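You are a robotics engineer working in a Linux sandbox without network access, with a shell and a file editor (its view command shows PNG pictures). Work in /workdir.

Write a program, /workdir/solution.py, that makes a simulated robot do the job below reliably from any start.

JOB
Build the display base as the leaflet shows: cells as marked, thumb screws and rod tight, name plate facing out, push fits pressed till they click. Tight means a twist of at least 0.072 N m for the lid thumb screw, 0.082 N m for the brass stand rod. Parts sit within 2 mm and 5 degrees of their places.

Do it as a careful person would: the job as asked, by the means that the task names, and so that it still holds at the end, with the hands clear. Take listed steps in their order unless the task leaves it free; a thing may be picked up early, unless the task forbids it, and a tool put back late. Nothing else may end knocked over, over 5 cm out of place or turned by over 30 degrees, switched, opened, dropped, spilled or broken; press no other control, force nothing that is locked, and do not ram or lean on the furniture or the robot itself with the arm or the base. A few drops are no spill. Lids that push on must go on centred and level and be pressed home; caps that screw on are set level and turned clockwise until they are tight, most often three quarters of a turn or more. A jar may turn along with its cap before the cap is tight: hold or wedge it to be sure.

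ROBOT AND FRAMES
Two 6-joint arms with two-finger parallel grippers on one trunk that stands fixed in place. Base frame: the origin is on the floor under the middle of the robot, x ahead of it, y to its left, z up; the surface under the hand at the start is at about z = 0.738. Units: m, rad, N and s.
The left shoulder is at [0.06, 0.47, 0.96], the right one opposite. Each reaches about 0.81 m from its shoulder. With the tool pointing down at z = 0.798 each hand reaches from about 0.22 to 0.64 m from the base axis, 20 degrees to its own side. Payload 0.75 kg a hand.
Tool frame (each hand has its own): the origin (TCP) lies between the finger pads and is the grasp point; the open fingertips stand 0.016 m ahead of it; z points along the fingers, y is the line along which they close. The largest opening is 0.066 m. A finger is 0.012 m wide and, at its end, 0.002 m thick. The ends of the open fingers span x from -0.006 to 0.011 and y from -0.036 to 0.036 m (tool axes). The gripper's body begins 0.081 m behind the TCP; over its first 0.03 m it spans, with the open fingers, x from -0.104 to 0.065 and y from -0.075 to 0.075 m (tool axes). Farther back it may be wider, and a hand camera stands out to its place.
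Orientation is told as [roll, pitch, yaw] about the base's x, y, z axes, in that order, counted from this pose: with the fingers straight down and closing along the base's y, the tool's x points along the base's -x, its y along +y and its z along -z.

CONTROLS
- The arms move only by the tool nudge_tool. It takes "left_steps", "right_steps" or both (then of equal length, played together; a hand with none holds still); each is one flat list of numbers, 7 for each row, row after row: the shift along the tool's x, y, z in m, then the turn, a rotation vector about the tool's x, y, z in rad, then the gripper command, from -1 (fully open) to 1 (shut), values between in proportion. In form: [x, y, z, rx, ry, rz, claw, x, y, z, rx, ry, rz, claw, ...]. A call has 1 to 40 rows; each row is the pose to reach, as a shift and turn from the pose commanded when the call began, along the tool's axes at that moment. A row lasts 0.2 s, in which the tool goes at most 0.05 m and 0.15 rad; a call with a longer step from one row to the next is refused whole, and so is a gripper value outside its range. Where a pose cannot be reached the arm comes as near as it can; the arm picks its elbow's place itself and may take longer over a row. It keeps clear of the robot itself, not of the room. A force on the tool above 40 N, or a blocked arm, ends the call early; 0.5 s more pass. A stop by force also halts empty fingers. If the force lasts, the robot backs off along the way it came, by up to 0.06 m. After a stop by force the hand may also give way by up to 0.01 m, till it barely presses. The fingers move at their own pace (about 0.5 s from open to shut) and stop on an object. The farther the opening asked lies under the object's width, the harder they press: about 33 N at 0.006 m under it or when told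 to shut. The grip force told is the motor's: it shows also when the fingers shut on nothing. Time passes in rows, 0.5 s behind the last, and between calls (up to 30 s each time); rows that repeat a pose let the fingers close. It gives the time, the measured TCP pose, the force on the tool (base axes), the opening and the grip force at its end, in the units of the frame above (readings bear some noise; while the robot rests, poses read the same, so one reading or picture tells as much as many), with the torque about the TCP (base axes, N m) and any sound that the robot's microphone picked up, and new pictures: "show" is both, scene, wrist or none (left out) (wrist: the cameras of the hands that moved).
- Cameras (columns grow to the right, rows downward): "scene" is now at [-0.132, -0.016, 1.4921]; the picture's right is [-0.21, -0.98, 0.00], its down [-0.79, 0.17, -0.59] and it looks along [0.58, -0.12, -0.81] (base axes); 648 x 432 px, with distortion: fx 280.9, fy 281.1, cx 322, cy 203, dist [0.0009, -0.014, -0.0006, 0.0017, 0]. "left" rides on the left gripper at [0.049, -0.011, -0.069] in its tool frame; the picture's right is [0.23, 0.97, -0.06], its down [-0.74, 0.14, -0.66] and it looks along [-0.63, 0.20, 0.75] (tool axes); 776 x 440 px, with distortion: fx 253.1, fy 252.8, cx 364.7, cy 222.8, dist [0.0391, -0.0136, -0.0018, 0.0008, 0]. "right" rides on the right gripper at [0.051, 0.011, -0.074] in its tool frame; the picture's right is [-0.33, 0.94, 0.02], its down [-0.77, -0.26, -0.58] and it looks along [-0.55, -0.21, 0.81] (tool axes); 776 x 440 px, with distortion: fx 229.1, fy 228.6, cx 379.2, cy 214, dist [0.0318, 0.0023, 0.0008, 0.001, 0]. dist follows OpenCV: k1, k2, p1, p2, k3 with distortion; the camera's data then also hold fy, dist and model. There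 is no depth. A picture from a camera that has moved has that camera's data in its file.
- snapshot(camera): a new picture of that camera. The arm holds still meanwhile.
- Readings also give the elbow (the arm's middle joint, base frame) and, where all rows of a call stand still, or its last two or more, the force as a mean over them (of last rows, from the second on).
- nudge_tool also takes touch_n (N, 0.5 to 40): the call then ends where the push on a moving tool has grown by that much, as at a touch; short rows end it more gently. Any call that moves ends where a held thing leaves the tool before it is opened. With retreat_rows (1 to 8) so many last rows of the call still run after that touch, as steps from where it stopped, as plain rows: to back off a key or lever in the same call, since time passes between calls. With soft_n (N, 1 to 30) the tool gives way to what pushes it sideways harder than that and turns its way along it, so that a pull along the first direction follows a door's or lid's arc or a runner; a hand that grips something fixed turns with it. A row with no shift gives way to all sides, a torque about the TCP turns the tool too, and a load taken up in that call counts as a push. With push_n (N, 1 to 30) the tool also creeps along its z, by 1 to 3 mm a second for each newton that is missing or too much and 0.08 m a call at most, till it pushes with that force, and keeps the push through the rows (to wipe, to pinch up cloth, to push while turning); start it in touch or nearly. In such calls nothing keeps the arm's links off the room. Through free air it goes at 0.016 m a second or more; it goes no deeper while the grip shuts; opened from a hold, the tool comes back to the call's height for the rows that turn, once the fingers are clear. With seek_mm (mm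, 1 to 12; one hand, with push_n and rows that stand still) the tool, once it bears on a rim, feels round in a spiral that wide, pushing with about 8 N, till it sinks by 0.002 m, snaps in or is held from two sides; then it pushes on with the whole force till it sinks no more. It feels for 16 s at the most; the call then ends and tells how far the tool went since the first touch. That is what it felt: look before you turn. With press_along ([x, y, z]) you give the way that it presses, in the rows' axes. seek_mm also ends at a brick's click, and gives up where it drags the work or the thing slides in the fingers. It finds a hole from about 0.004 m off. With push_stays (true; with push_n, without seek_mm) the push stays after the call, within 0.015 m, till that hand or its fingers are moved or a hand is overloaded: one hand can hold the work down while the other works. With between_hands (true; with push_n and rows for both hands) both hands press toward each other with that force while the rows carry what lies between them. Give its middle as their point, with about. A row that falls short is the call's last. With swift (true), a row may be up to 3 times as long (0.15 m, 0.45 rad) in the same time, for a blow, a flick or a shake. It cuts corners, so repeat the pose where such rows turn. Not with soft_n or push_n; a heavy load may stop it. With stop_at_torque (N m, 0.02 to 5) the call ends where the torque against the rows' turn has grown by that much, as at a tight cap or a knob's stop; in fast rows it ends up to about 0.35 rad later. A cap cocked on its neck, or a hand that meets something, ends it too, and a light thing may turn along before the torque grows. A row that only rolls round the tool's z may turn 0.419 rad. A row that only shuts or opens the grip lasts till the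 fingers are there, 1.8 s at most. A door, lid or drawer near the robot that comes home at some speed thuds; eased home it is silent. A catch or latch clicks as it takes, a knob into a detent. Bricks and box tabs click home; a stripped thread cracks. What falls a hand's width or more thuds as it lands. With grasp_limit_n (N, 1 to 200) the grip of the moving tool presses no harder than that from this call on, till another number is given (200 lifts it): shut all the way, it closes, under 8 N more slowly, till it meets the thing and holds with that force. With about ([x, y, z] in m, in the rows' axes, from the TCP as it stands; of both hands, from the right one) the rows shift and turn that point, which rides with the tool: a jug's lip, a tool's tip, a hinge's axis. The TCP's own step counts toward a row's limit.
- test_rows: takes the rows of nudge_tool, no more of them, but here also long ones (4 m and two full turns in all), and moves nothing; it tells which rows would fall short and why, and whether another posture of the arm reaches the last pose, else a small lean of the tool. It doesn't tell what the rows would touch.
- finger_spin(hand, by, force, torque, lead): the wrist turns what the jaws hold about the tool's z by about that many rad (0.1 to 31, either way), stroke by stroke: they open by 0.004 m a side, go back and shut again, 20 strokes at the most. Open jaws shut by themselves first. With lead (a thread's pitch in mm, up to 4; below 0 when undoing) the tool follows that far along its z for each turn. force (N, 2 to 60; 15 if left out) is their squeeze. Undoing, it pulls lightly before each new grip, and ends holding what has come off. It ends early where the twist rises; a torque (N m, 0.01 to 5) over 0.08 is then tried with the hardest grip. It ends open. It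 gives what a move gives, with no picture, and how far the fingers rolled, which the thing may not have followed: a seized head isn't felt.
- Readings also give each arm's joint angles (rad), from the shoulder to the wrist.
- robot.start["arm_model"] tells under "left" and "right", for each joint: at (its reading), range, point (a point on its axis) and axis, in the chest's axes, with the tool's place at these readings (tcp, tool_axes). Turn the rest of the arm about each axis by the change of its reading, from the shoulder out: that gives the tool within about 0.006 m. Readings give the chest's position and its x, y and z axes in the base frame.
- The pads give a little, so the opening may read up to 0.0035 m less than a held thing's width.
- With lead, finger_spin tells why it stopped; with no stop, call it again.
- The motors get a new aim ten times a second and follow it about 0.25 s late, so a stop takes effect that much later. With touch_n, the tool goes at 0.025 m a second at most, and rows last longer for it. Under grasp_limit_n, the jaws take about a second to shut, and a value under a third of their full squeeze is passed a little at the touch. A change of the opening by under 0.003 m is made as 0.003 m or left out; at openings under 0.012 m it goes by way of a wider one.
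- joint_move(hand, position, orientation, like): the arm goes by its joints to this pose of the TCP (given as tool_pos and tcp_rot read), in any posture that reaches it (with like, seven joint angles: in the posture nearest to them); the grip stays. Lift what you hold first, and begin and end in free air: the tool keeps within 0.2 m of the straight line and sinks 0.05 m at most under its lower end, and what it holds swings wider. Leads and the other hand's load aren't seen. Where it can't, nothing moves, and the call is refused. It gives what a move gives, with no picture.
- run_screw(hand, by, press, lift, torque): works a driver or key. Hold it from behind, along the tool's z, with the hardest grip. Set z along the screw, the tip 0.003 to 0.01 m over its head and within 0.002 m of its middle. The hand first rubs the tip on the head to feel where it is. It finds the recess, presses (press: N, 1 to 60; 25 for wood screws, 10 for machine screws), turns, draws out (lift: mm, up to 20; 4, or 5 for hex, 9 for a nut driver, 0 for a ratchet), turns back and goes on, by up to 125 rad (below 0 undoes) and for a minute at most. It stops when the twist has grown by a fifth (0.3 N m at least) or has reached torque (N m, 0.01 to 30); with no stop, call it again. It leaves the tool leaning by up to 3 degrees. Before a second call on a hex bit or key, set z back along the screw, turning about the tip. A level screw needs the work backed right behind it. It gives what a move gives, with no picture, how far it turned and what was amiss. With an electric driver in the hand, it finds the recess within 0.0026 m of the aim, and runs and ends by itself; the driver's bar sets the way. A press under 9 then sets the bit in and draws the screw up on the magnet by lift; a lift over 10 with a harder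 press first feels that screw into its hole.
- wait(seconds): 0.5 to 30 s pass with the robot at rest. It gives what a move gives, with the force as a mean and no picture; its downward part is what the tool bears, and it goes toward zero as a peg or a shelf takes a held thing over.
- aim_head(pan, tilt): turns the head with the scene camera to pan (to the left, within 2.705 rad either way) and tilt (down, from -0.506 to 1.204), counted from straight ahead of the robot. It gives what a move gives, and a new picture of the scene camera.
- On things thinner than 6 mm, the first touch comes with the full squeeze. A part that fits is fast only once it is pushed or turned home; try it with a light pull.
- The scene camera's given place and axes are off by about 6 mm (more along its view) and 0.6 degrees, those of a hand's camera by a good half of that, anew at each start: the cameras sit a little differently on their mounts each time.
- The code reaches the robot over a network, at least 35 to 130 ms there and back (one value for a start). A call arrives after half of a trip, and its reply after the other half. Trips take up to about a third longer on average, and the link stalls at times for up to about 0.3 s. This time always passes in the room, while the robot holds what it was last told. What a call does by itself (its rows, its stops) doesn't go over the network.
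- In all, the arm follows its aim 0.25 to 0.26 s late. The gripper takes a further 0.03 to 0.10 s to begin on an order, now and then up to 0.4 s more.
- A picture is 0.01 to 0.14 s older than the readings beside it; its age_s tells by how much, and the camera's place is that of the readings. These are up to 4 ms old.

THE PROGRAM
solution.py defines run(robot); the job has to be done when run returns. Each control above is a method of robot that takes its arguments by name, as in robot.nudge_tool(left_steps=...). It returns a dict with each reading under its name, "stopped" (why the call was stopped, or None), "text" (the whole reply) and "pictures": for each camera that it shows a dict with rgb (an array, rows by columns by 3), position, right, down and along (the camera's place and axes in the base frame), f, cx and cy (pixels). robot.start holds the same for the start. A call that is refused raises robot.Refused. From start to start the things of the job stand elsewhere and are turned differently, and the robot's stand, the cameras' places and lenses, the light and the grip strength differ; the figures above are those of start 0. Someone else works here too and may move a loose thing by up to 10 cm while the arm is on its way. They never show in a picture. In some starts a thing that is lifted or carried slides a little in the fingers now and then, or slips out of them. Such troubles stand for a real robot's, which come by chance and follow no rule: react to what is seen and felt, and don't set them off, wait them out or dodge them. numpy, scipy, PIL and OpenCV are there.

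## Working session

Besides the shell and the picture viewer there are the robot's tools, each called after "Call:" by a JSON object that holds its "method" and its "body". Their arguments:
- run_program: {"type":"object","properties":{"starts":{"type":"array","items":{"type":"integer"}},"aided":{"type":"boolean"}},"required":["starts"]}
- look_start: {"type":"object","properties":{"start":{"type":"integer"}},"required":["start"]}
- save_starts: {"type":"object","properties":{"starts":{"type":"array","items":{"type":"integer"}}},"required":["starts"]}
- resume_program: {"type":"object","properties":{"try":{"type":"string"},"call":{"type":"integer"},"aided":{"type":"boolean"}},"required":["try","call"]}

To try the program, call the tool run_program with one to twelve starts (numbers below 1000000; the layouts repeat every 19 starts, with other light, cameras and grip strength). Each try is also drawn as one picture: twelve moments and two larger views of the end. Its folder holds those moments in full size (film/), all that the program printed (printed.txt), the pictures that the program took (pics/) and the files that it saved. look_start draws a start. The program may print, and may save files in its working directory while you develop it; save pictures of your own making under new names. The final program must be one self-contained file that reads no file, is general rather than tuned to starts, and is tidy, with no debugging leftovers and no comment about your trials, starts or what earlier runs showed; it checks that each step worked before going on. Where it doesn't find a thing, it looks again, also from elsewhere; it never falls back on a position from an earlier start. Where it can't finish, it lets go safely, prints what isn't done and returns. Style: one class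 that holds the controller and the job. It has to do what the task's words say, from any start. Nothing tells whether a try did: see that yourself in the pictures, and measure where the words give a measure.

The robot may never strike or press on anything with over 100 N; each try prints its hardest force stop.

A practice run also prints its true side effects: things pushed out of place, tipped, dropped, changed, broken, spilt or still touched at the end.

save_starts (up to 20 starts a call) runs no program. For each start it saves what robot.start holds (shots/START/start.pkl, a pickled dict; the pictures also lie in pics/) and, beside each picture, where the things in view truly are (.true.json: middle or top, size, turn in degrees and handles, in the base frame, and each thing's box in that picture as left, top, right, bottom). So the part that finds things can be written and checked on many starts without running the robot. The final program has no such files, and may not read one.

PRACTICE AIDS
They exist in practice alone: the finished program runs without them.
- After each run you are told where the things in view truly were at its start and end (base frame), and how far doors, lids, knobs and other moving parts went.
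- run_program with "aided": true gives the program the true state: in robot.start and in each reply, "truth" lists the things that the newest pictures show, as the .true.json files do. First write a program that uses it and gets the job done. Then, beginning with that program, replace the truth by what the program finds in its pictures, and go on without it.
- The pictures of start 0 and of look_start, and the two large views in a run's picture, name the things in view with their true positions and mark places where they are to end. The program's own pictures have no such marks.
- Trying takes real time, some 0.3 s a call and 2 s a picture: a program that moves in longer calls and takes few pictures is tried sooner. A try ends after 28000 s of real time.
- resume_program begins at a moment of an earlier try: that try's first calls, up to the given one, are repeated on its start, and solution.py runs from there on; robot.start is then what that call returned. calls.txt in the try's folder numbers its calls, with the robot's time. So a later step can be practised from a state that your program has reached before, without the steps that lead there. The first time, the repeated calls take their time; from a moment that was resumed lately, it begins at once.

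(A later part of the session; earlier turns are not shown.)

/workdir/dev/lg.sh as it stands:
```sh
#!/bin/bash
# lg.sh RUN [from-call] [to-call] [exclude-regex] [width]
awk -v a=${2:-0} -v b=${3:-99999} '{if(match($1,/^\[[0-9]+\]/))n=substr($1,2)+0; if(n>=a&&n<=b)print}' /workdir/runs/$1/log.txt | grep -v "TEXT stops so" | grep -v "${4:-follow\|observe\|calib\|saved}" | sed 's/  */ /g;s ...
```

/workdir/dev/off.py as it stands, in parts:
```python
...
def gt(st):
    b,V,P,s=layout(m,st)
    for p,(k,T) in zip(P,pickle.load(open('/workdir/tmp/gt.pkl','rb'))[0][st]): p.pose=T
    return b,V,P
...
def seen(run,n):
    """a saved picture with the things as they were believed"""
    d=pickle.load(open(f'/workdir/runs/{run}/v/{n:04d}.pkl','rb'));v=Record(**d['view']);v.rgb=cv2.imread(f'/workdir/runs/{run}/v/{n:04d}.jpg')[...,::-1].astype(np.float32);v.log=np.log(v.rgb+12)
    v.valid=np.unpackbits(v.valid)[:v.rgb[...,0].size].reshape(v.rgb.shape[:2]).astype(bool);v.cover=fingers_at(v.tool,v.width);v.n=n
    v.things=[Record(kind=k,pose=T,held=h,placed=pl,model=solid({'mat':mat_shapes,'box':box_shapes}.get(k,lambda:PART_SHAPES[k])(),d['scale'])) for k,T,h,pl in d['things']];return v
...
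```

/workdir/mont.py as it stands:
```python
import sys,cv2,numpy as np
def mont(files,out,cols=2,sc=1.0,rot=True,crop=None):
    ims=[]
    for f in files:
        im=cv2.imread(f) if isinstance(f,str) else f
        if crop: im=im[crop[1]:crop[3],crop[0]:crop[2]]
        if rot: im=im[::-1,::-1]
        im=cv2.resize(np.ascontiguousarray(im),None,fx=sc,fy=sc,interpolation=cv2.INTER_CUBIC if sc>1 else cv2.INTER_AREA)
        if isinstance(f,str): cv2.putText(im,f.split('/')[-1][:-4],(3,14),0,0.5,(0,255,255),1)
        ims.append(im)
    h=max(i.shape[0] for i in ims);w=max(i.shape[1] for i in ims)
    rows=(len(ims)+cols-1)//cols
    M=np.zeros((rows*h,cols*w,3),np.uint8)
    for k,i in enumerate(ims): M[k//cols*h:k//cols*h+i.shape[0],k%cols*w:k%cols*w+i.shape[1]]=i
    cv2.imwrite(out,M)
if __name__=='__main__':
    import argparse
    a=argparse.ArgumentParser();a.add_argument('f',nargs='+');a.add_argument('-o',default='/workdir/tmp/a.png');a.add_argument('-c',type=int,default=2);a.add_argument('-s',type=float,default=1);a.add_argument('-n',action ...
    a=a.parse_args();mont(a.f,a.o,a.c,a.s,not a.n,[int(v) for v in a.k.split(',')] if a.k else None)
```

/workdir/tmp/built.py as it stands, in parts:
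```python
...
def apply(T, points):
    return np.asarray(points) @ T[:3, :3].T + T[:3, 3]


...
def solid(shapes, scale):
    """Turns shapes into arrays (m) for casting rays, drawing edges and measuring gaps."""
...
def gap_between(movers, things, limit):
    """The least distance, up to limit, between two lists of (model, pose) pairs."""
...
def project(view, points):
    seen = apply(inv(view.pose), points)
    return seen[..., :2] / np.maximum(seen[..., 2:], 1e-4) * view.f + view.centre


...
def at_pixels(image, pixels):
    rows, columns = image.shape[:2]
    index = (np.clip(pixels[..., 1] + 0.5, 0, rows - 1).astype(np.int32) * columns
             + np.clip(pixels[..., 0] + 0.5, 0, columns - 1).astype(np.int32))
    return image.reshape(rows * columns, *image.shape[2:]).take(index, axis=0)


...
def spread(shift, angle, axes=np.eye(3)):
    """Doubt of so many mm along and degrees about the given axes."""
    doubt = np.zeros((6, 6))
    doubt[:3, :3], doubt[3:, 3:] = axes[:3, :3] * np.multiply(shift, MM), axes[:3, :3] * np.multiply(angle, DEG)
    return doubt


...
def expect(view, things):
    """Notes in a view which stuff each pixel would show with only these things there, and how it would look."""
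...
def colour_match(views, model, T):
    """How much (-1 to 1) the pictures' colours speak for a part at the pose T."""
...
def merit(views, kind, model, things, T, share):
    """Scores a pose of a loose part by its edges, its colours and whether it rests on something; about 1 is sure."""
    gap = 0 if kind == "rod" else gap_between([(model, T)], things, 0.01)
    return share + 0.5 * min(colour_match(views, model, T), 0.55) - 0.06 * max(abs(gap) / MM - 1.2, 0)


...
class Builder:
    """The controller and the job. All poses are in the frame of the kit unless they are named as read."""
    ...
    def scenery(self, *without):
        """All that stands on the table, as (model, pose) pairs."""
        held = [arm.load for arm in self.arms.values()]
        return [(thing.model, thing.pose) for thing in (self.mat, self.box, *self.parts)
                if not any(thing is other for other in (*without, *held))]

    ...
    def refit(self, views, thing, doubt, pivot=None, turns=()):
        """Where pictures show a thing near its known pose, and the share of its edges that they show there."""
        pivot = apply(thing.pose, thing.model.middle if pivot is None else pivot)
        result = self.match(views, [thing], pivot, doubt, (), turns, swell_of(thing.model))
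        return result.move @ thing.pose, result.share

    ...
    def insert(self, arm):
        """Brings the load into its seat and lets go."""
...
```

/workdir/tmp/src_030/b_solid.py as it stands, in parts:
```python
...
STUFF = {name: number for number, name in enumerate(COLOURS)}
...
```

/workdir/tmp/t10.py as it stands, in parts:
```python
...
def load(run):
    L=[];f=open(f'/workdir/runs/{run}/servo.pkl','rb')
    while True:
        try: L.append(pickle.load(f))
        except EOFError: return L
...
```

```bash
cd /workdir && export OMP_NUM_THREADS=1 OPENBLAS_NUM_THREADS=1 && python - <<'E'
import sys;sys.path.insert(0,'dev')
from off import *
G=pickle.load(open('/workdir/tmp/gt.pkl','rb'))[0]
for st in sorted(G):
    P=G[st];pl=[T for k,T in P if k=='plate'][0];mp=solid(PART_SHAPES['plate'],.96)
    near_=sorted((round(gap_between([(mp,pl)],[(solid(PART_SHAPES[k],.96),T)],.2)*1e3),k) for k,T in P if k!='plate')[:3]
    print(st,(pl[:3,3]*1e3).round(),round(math.atan2(pl[1,0],pl[0,0])/DEG),near_)
E
```

```text
0 [ 231. -136.    1.] 169 [(11, 'screw'), (45, 'screw'), (58, 'cap')]
1 [ 223. -107.    0.] 175 [(19, 'lamp'), (35, 'cap'), (45, 'lid')]
2 [ 237. -140.    1.] 165 [(15, 'screw'), (33, 'lamp'), (65, 'screw')]
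3 [ 232. -125.   -0.] 173 [(17, 'screw'), (47, 'cap'), (66, 'lamp')]
4 [ 247. -135.    0.] 161 [(14, 'screw'), (20, 'lamp'), (78, 'screw')]
5 [ 255. -133.    1.] 170 [(17, 'screw'), (52, 'cap'), (52, 'screw')]
6 [ 226. -123.    0.] -173 [(23, 'screw'), (24, 'cap'), (32, 'screw')]
7 [ 255. -140.    0.] 178 [(46, 'screw'), (46, 'screw'), (96, 'lamp')]
8 [ 218. -125.    0.] -169 [(29, 'screw'), (39, 'lamp'), (59, 'lamp')]
9 [ 228. -111.   -1.] -180 [(30, 'screw'), (56, 'lid'), (71, 'screw')]
10 [ 236. -121.    1.] -180 [(18, 'screw'), (20, 'lid'), (65, 'lamp')]
11 [ 228. -111.   -0.] -180 [(15, 'screw'), (25, 'cap'), (35, 'screw')]
12 [234. -99.   0.] 171 [(15, 'lamp'), (31, 'cap'), (44, 'screw')]
13 [ 237. -116.   -0.] 180 [(16, 'lamp'), (25, 'screw'), (59, 'screw')]
14 [222. -87.   0.] 167 [(21, 'lamp'), (34, 'cap'), (35, 'screw')]
15 [ 227. -120.   -1.] -176 [(20, 'lamp'), (28, 'cap'), (30, 'screw')]
16 [ 239. -130.   -1.] 175 [(51, 'screw'), (62, 'lamp'), (62, 'lamp')]
17 [ 239. -117.   -1.] 180 [(14, 'lamp'), (21, 'screw'), (23, 'screw')]
18 [ 255. -127.   -1.] 169 [(20, 'lamp'), (72, 'screw'), (101, 'lid')]
```

```bash
cd /workdir && export OMP_NUM_THREADS=1 OPENBLAS_NUM_THREADS=1 && cat dev/fv.py && python dev/fv.py 030_start10:71 030_start10:75 030_start10:78; dev/lg.sh 030_start10 69 78 "xxx"
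```

```text
import sys;sys.path.insert(0,'/workdir/dev')
from off import *
ims=[]
for a in sys.argv[1:]:
    r,n=a.split(':');n=max(k for k in (int(os.path.basename(f)[:4]) for f in glob.glob(f'/workdir/runs/{r}/v/*.pkl')) if k<=int(n));v=seen(r,n);im=(255*(v.rgb[...,::-1]/255)**.8).astype(np.uint8).copy()
    for p in visible_edges(v,[(t.model,t.pose) for t in v.things],(),6).pixel: cv2.circle(im,tuple(int(x*8) for x in p),5,(0,255,0),-1,cv2.LINE_AA,3)
    ims.append(im)
show(ims,2)
[69] observe mat 0.88 92 [0 0 0] [0 0 0]
[69] observe box 0.84 831 [0.2 -0.1 0.1] [0 -0.3 -0.1]
[69] fit lid 0.97 638 [-0.1 0.6 0.6 -0.3 -0.3 -0.2] crop 6
[69] SEATED True [0 0.6 1.3] tilt 0.4 TRUE [1 -0.1 36] yaw -87.0 tilt 0 box [0.473, -0.137] -87.0
[69] ===== 1 screw t 262 sim 190
saved 69
[69] PICK screw right cost 2.26 True [0 0 18.7] 3.5 tilt [43, -45] at [218.5 -142.7 7.2]
[70] follow r 29 to [243.1 -158 59.4] miss [-1.2 0.6 0.6 0 -0.1 0.2] F [0.4 1.2 3.3]
[71] observe mat 0.98 196 [1.6 1.1 0] [-0.1 0 0]
[71] fit screw 0.84 111 [0.5 -0.3 -0.4 0.2 0.3 0.4] crop 7
[72] follow r 6 to [247.6 -159.2 31.2] miss [1 -1.3 -0.1 -0.1 0 -0.1] F [-2.4 1.1 3]
[73] follow r 1 to [247.3 -158.1 32.8] miss [0.7 -0.1 0 0 0 -0.1] F [-1 0.2 -0.1]
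[74] follow r 5 to [246.1 -157.4 13.1] miss [-0.4 0.5 -0.2 0 0 -0.4] F [-2.7 -0.1 4]
[75] fit screw 0.80 255 [-0.4 0.4 -1.9 -0.4 -0.7 -1.2] crop 8
[76] grip 0.0 -> 13.4 29.8
[77] follow r 7 to [245.8 -158.3 56.8] miss [-0.4 -1.5 -0.9 -0.1 0.2 0.2] F [3.4 -0.8 -5.3]
[78] held screw 0.84 119 [0 -0.4 0.9 -0.1 -0.6 0.1] crop 9
saved 78
```

View /workdir/tmp/a.png

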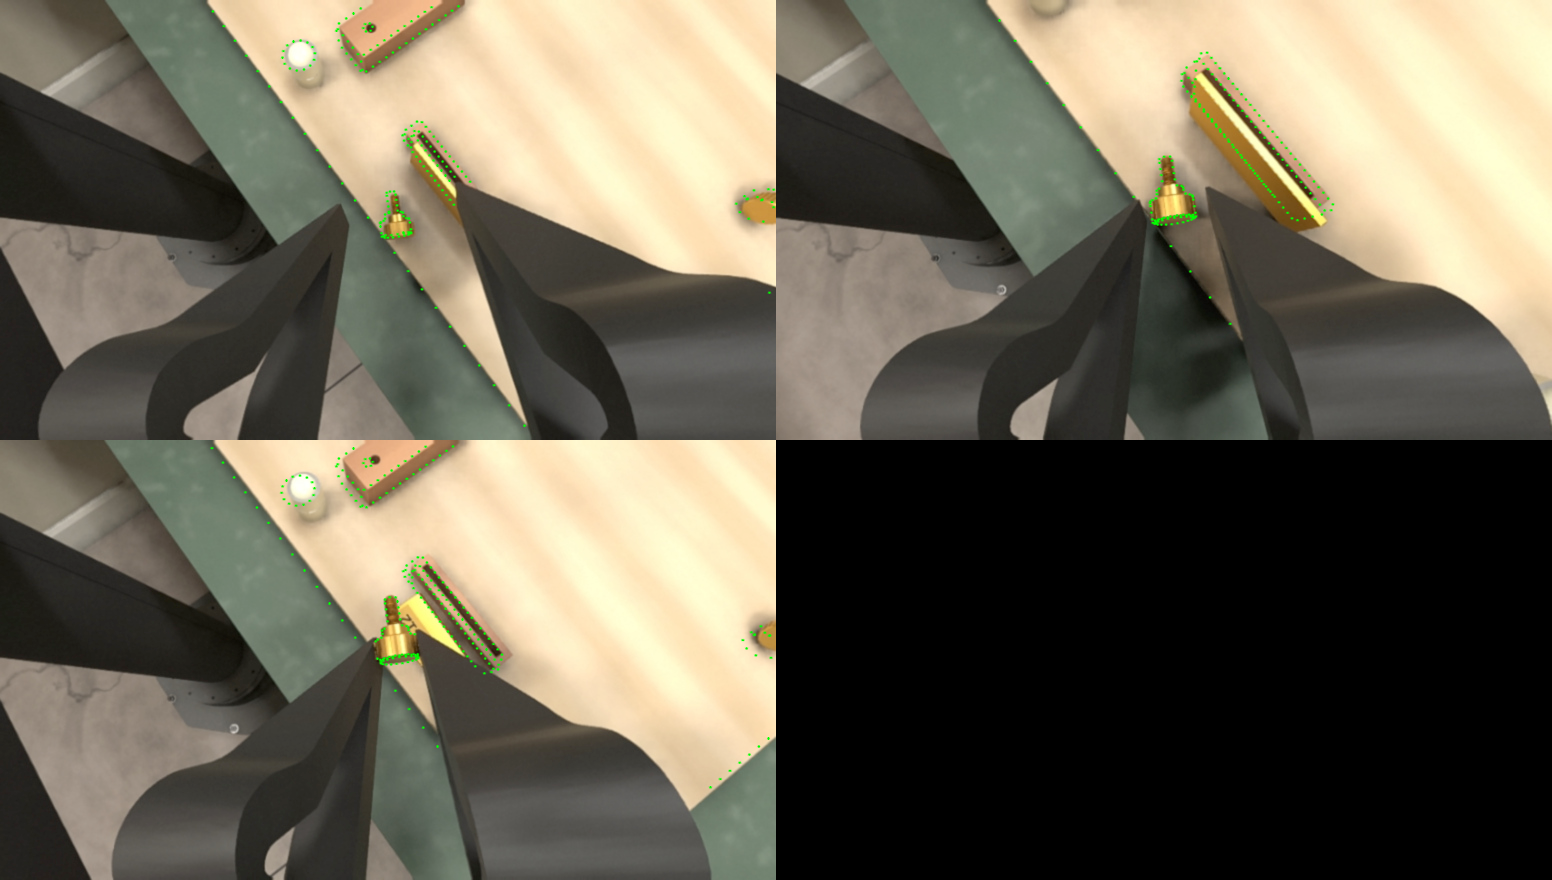

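```bash
cd /workdir && for s in 3 5 6 10; do echo "== $s"; dev/lg.sh 030_start$s | grep "NOTE\|SWING" | sed 's/ box .*//;s/TRUE \[[^ ]* [^ ]* /z/;s/\] yaw//;s/ tilt.*//;s/NOTE //' | tr '\n' ';' | cut -c1-1900; echo; done
```

```text
== 3
[378] SWING right 335;[473] SWING right 335;[480] 2.74 0.74 -0.02 2.14 z35 -179.0;[486] 1.42 0.78 -0.01 2.71 z34 -145.0;[491] 0.16 0.82 -0.01 0.98 z33 -111.0;[496] -0.41 0.81 0.02 6.22 z33 -77.0;[501] -1.92 0.86 0.17 17.58 z32 -16.0;[506] -2.33 0.89 0.14 16.62 z32 -31.0;[761] SWING right 340;[768] 6.65 0.88 -0.03 0.68 z89 -149.0;[773] 6.23 0.82 0.01 -2.37 z88 -120.0;[778] 5.82 0.84 0.05 4.67 z87 -93.0;[783] 5.64 0.87 0.06 0.39 z87 -66.0;[788] 5.07 0.86 0.03 -0.48 z86 -35.0;[793] 4.42 0.87 0.03 3.73 z85 -7.0;[798] 3.73 0.88 0.09 13.15 z84 -169.0;[803] 3.1 0.86 0.07 10.34 z84 -170.0;[808] 2.68 0.88 0.08 14.85 z84 -172.0;[813] 2.39 0.86 0.09 15.36 z84 -173.0;[818] 2.23 0.86 0.09 15.25 z84 -174.0;[823] 2.16 0.86 0.08 12.36 z84 -175.0;[828] 2.02 0.85 0.11 14.03 z84 -176.0;[837] SWING right 340;[843] 0.33 0.88 0.11 14.49 z84 -177.0;[848] 0.18 0.84 0.11 11.31 z84 -177.0;[854] 0.34 0.87 0.12 11.37 z84 -178.0;[859] 0.23 0.88 0.13 11.22 z84 -178.0;[864] 0.21 0.86 0.14 8.99 z84 -179.0;[869] 0.25 0.87 0.12 13.03 z84 -179.0;[874] 0.41 0.85 0.12 18.66 z84 -180.0;[879] 0.54 0.85 0.11 13.04 z84 180.0;[884] 0.54 0.85 0.15 15.77 z84 179.0;[889] 0.58 0.87 0.14 17.45 z84 179.0;

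== 5
[305] SWING right 170;[312] 5.85 0.77 0.02 4.94 z91 132.0;[317] 6.22 0.96 0.04 2.55 z91 -28.0;[322] 6.54 0.91 0.05 5.45 z90 170.0;[327] 6.16 0.9 0.02 7.48 z90 7.0;[332] 6.09 0.95 -0.01 6.43 z90 -155.0;[337] 5.58 0.93 0.05 8.22 z89 45.0;[342] 5.33 0.91 0.03 2.25 z89 -115.0;[347] 4.76 0.88 0.04 5.92 z88 84.0;[352] 4.16 0.86 0.02 8.01 z88 -78.0;[357] 3.82 0.92 0.02 8.22 z87 119.0;[362] 3.79 0.92 0.03 4.59 z87 -43.0;[367] 3.5 0.96 0.01 7.46 z87 157.0;[372] 3.43 0.94 0.05 5.97 z86 -3.0;[377] 2.59 0.93 0.04 2.76 z86 -163.0;[382] 1.92 0.89 0.02 7.92 z85 35.0;[387] 1.9 0.89 0.1 16.44 z85 -31.0;[392] 1.82 0.91 0.09 14.77 z85 -32.0;[397] 1.77 0.92 0.09 13.43 z85 -33.0;[402] 1.76 0.94 0.11 20.56 z85 -34.0;[407] 1.71 0.95 0.13 10.44 z85 -35.0;[412] 1.68 0.95 0.14 15.8 z85 -36.0;[417] 1.63 0.91 0.15 16.33 z85 -37.0;[423] 1.6 0.94 0.11 16.52 z85 -38.0;[428] 1.59 0.88 0.14 19.37 z85 -38.0;[435] 1.58 0.96 0.17 15.52 z85 -39.0;[442] 1.55 0.91 0.1 19.69 z85 -40.0;[449] 1.54 0.89 0.1 16.65 z85 -41.0;[458] SWING right 165;[465] 1.27 0.92 0.13 17.92 z85 -41.0;[471] 1.25 0.9 0.09 15.56 z85 -42.0;[476] 1.23 0.87 0.15 21.04 z85 -42.0;[481] 1.21 0.92 0.1 11.33 z85 -43.0;[486] 1.22 0.95 0.11 17.87 z85 -43.0;[491] 1.2 0.92 0.06 10.93 z85 -44.0;[496] 1.2 0.9 0.11 13.26 z85 -44.0;[501] 1.22 0.92 0.07 10.69 z85 -44.0;[508] 1.2 0.94 0.08 17.05 z85 -45.0;[514] 1.19 0.93 0.09 7.05 z85 -45.0;[519] 1.19 0.96 0.11 5.19 z85 -45.0;[524] 1.19 0.92 0.11 8.64 z85 -45.0;[530] 1.21 0.91 0.08 10.51 z85 -46.0;[537] 1.21 0.95 0.09 14.65 z85 -46.0;[542] 1.19 0.94 0.09 15.65 z85 -46.0;[547] 1.19 0.92 0.09 7.13 z85 -46.0;[552] 1.19 0.93 0.08 13.2 z85 -47.0;[557] 1.2 0.96 0.05 12.63 z85 -47.0;[562] 1.2 0.93 0.03 9.53 z85 -47.0;[567] 1.18 0.96 0.07 7.71 z85 -47.0;[574] 1.18 0.93 0.1 12.96 z85 -47.0;[580] 1.18 0.91 0.06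 13.09 z85 -48.0;[585] 1.19 0.92 0.1 8.22 z85 -48.0;[590] 1.17 0.93 0.01 10.57 z85 -48.0;[595] 1.17 0

== 6

== 10
[200] SWING right 335;[206] 2.42 0.71 -0.06 -1.08 z34 -45.0;[213] 1.71 0.7 0.02 -2.79 z33 -11.0;[218] 1.3 0.72 -0.02 3.18 z33 22.0;[223] 0.47 0.81 0.13 19.03 z32 142.0;[228] 0.28 0.77 0.15 19.95 z32 123.0;[233] 0.16 0.75 0.13 22.02 z32 119.0;[239] -0.03 0.67 0.16 18.54 z32 116.0;[244] -0.01 0.78 0.13 18.38 z32 113.0;[247] SWING right 335;[472] SWING right 340;[480] 6.03 0.81 0.01 4.0 z88 23.0;[485] 4.73 0.85 0.02 1.44 z87 51.0;[490] 4.12 0.84 0.02 12.25 z86 78.0;[495] 3.48 0.86 0.02 5.16 z86 108.0;[500] 2.75 0.82 0.04 8.42 z85 138.0;[505] 1.86 0.88 0.01 8.14 z84 166.0;[510] 1.09 0.91 0.05 12.9 z84 47.0;[515] 0.67 0.93 0.06 12.05 z84 46.0;[520] 0.32 0.89 0.12 12.67 z84 45.0;[525] 0.11 0.88 0.05 5.68 z84 45.0;[530] 0.1 0.89 0.06 9.37 z84 44.0;[535] 0.17 0.89 0.05 5.46 z84 43.0;[540] 0.19 0.89 -0.01 1.75 z84 43.0;[549] SWING right 340;[555] -0.83 0.91 0.04 11.53 z84 42.0;[560] -0.66 0.9 0.08 12.51 z84 42.0;[567] -0.44 0.91 0.07 8.56 z84 41.0;[573] -0.26 0.92 0.07 6.23 z84 41.0;[578] 0.34 0.86 0.05 12.3 z84 40.0;[583] 0.06 0.91 0.04 10.78 z84 40.0;[588] 0.19 0.87 0.09 7.92 z84 40.0;[593] 0.36 0.86 0.08 10.58 z84 39.0;[598] 0.18 0.9 0.07 7.72 z84 39.0;[603] 0.09 0.9 0.07 16.89 z84 38.0;[608] 0.36 0.88 0.06 8.21 z84 38.0;[613] 0.41 0.9 0.09 12.35 z84 38.0;[618] 0.26 0.89 0.05 9.01 z84 38.0;
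```

```bash
cd /workdir && export OMP_NUM_THREADS=1 OPENBLAS_NUM_THREADS=1 && sed -n 1,40p src/b_solid.py && python - <<'E'
import sys;sys.path.insert(0,'dev')
from off import *
for run,n in (('030_start10',42),('030_start10',46),('030_start3',42)):
    try: v=seen(run,n)
    except Exception as e: continue
    lid=[t for t in v.things if t.kind=='lid'][0];th=[(t.model,t.pose) for t in v.things if t is not lid]
    expect(v,th);print(colour_match([v],lid.model,lid.pose),gap_between([(lid.model,lid.pose)],th,.01))
    px=project(v,apply(lid.pose,np.array([(40,0,5),(-40,0,5),(0,40,5),(20,-40,5)])*1e-3));print((at_pixels(v.log,px)-v.tints[STUFF['walnut']]).round(2))
E
```

```text
# ---------------------------------------------------------------- solid models

# Rough colours beside the mat's, and by how much (in log) their brightness and their hue vary.
COLOURS = {
    "unknown": (120, 110, 95, 0.8, 0.3), "steel": (126, 120, 106, 0.5, 0.1), "chrome": (155, 135, 100, 0.2, 0.05),
    "mat": (215, 185, 135, 0.2, 0.035), "pine": (185, 150, 108, 0.33, 0.06), "beech": (180, 128, 82, 0.33, 0.06),
    "walnut": (108, 80, 60, 0.18, 0.05), "table": (94, 108, 88, 0.25, 0.05), "black": (40, 36, 31, 0.33, 0.08),
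    "finger": (30, 29, 27, 0.3, 0.08), "holder": (62, 58, 54, 0.3, 0.1), "brass": (155, 108, 35, 0.45, 0.16),
    "copper": (172, 95, 36, 0.33, 0.16), "blue": (54, 68, 112, 0.23, 0.09), "green": (46, 97, 56, 0.16, 0.13),
    "red": (160, 50, 42, 0.3, 0.16), "white": (237, 233, 202, 0.13, 0.05), "grey": (222, 215, 194, 0.22, 0.055),
}
STUFF = {name: number for number, name in enumerate(COLOURS)}
TINTS = np.log(np.array(list(COLOURS.values()))[:, :3] + 12)
VARIETY = np.array(list(COLOURS.values()))[:, [3, 4, 4]] * (1, 0.85, 1.2)
CUBE_FACES = ((0, 1, 3, 2), (4, 5, 7, 6), (0, 1, 5, 4), (2, 3, 7, 6), (0, 2, 6, 4), (1, 3, 7, 5))
CUBE_EDGES = [(a, a | bit) for a in range(8) for bit in (1, 2, 4) if not a & bit]


def block(stuff, xs, ys, zs, sharp=True):
    """A cuboid between the given bounds (mm). Only sharp shapes lend their edges to a fit."""
    return Record(stuff=stuff, sharp=sharp, drum=None,
                  corners=np.array(list(itertools.product(sorted(xs), sorted(ys), sorted(zs))), float))


def drum(stuff, x, y, radius, zs, sharp=True):
    """An upright cylinder (mm)."""
    shape = block(stuff, span(x, 2 * radius), span(y, 2 * radius), zs, sharp)
    shape.drum = (x, y, radius, *zs)
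    return shape


def span(middle, size):
    return middle - size / 2, middle + size / 2


def paint(z, layer=1):
    """The bounds of a mark on a face at the height z."""
    return z, z + 0.02 * layer


0.8720135963636677 -0.0007116890574220355
[[ 0.1   0.07  0.06]
 [ 0.09  0.14  0.21]
 [ 0.13  0.14  0.13]
 [-0.    0.02  0.04]]
-0.2976052929864059 9.649312911288381e-05
[[ 0.39  0.45  0.36]
 [-0.46 -0.19 -0.21]
 [-0.68 -0.42 -0.43]
 [ 0.33  0.41  0.36]]
```

```bash
cd /workdir && export OMP_NUM_THREADS=1 OPENBLAS_NUM_THREADS=1 && sed -n '/^def gap_between/,$p' src/b_solid.py && python - <<'E'
import sys;sys.path.insert(0,'dev')
from off import *
for s in (2,3,4,5,6,7,9,10):
    run=f'030_start{s}'
    L=[l for l in open(f'runs/{run}/log.txt') if ' fit lid' in l]
    if not L: continue
    n=int(L[0].split(']')[0][1:]);v=seen(run,n)
    b=Builder.__new__(Builder);b.arms={};b.mat,b.box,*b.parts=v.things
    lid=[t for t in v.things if t.kind=='lid'][0];th=b.scenery(lid)
    expect(v,th);T,sh=b.refit([v],lid,spread((4,4,.7),(2,2,8)))
    print(s,n,round(sh,2),colour_match([v],lid.model,T).round(2),round(gap_between([(lid.model,T)],th,.01)*1e3,1),round(merit([v],'lid',lid.model,th,T,sh),2),T[:3,3]*1e3)
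E
```

```text
def gap_between(movers, things, limit):
    """The least distance, up to limit, between two lists of (model, pose) pairs."""
    gap = limit
    for (mover, A), (model, B) in itertools.product(movers, things):
        T = inv(B) @ A
        tips = apply(T, mover.frame if len(mover.drums) else mover.corners.reshape(-1, 3))
        if (tips.min(0) > model.high + gap).any() or (tips.max(0) < model.low - gap).any():
            continue
        for body, points in ((model, tips), (mover, apply(inv(T), model.frame))):
            points = points[((points > body.low - gap) & (points < body.high + gap)).all(1)]
            gap = distances(body, points).min(initial=gap)
    return gap


def cast_one(model, origin, rays):
    """Where rays from one point enter the shapes of a model: ray, distance, shape and face of each hit."""
    to_middle = model.middles - origin
    along = rays @ to_middle.T
    ray, shape = np.nonzero(((to_middle ** 2).sum(1) - along ** 2 < model.radii ** 2) & (along > -model.radii))
    enter, leave, face = np.zeros(len(ray)), np.zeros(len(ray)), np.zeros(len(ray), int)
    boxy = shape < model.blocks
    if boxy.any():
        slope = np.einsum("nfk,nk->nf", model.normals[shape[boxy]], rays[ray[boxy]]) + 1e-15
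        reach = (model.offsets - model.normals @ origin)[shape[boxy]] / slope
        entering = np.where(slope < 0, reach, -np.inf)
        enter[boxy], face[boxy] = entering.max(1), entering.argmax(1)
        leave[boxy] = np.where(slope > 0, reach, np.inf).min(1)
    if not boxy.all():
        drums, d = model.drums[shape[~boxy] - model.blocks], rays[ray[~boxy]] + 1e-15
        off = origin[:2] - drums[:, :2]
        a, b = (d[:, :2] ** 2).sum(1), (d[:, :2] * off).sum(1)
        square = b * b - a * ((off ** 2).sum(1) - drums[:, 2] ** 2)
        root = np.sign(square) * np.sqrt(abs(square))
        ends = (drums[:, 3:] - origin[2]) / d[:, 2:]
        enter[~boxy] = np.maximum((-b - root) / a, ends.min(1))
        leave[~boxy] = np.minimum((-b + root) / a, ends.max(1))
        face[~boxy] = np.where((-b - root) / a > ends.min(1), 6, 4 + ends.argmin(1))
    hit = (enter < leave) & (enter > 0)
    return ray[hit], enter[hit], shape[hit], face[hit]


def cast(things, origin, rays):
    """The nearest hit of each ray among (model, pose) pairs: distance, stuff, face, thing and shape."""
    depth = np.full(len(rays), 9.0)
    (stuff, face), (thing, piece) = np.zeros((2, len(rays)), int), np.full((2, len(rays)), -1)
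    for number, (model, T) in enumerate(things):
        ray, far, shape, side = cast_one(model, apply(inv(T), origin), rays @ T[:3, :3])
        order = np.argsort(-far)
        order = order[far[order] < depth[ray[order]]]
        ray, shape = ray[order], shape[order]
        depth[ray], stuff[ray], face[ray], thing[ray], piece[ray] = far[order], model.stuff[shape], side[order], number, shape
    return depth, stuff, face, thing, piece


def outline(model, eye, pitch):
    """Points on a model's edges as seen from eye, about pitch (rad) apart, with their tangents and shapes."""
    lines, owners = [model.lines], [model.owners]
    points, tangents, shapes = [], [], []
    for shape, (x, y, radius, low, high) in enumerate(model.drums, model.blocks):
        if not model.sharp[shape]:
            continue
        count = int(np.clip(2 * math.pi * radius / (pitch * norm(model.middles[shape] - eye)), 6, 80))
        angle = np.arange(count) * 2 * math.pi / count
        out = np.c_[np.cos(angle), np.sin(angle), np.zeros(count)]
        for z in (high,) if model.flat[shape] else (low, high):
            points.append(radius * out + (x, y, z))
            tangents.append(out[:, [1, 0, 2]] * (-1, 1, 0))
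            shapes.append(np.full(count, shape))
        away = math.hypot(eye[0] - x, eye[1] - y)
        if away > radius and not model.flat[shape]:
            for side in (-1, 1):
                a = math.atan2(eye[1] - y, eye[0] - x) + side * math.acos(radius / away)
                lines.append([[(x + radius * math.cos(a), y + radius * math.sin(a), z) for z in (low, high)]])
                owners.append([shape])
    lines, owners = np.concatenate(lines), np.concatenate(owners)
    ways = lines[:, 1] - lines[:, 0]
    seen = norm(unit(lines[:, 1] - eye) - unit(lines[:, 0] - eye))
    counts = np.minimum(np.round(seen / pitch), 60).astype(int)
    line = np.repeat(np.arange(len(lines)), counts)
    part = (np.arange(len(line)) - (np.cumsum(counts) - counts)[line] + 0.5) / counts[line]
    points.append(lines[line, 0] + part[:, None] * ways[line])
    return np.concatenate(points), np.concatenate(tangents + [unit(ways)[line]]), np.concatenate(shapes + [owners[line]])


2 225 0.97 0.59 -0.2 1.25 [207.99  32.85   0.04]
3 224 0.98 0.88 0.1 1.26 [221.76  22.17   0.14]
4 64 0.92 -0.41 0.1 0.72 [201.11  53.85   0.22]
5 87 0.92 -0.84 -0.1 0.5 [194.78  44.66   0.07]
6 41 0.97 -0.8 0.0 0.57 [207.5   29.86   0.18]
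7 48 0.92 -0.84 -0.2 0.5 [226.13  40.23   0.35]
9 48 0.98 0.82 -0.3 1.25 [268.6   33.93  -0.1 ]
10 42 0.93 0.88 -1.3 1.2 [219.99  -2.86   0.09]
```

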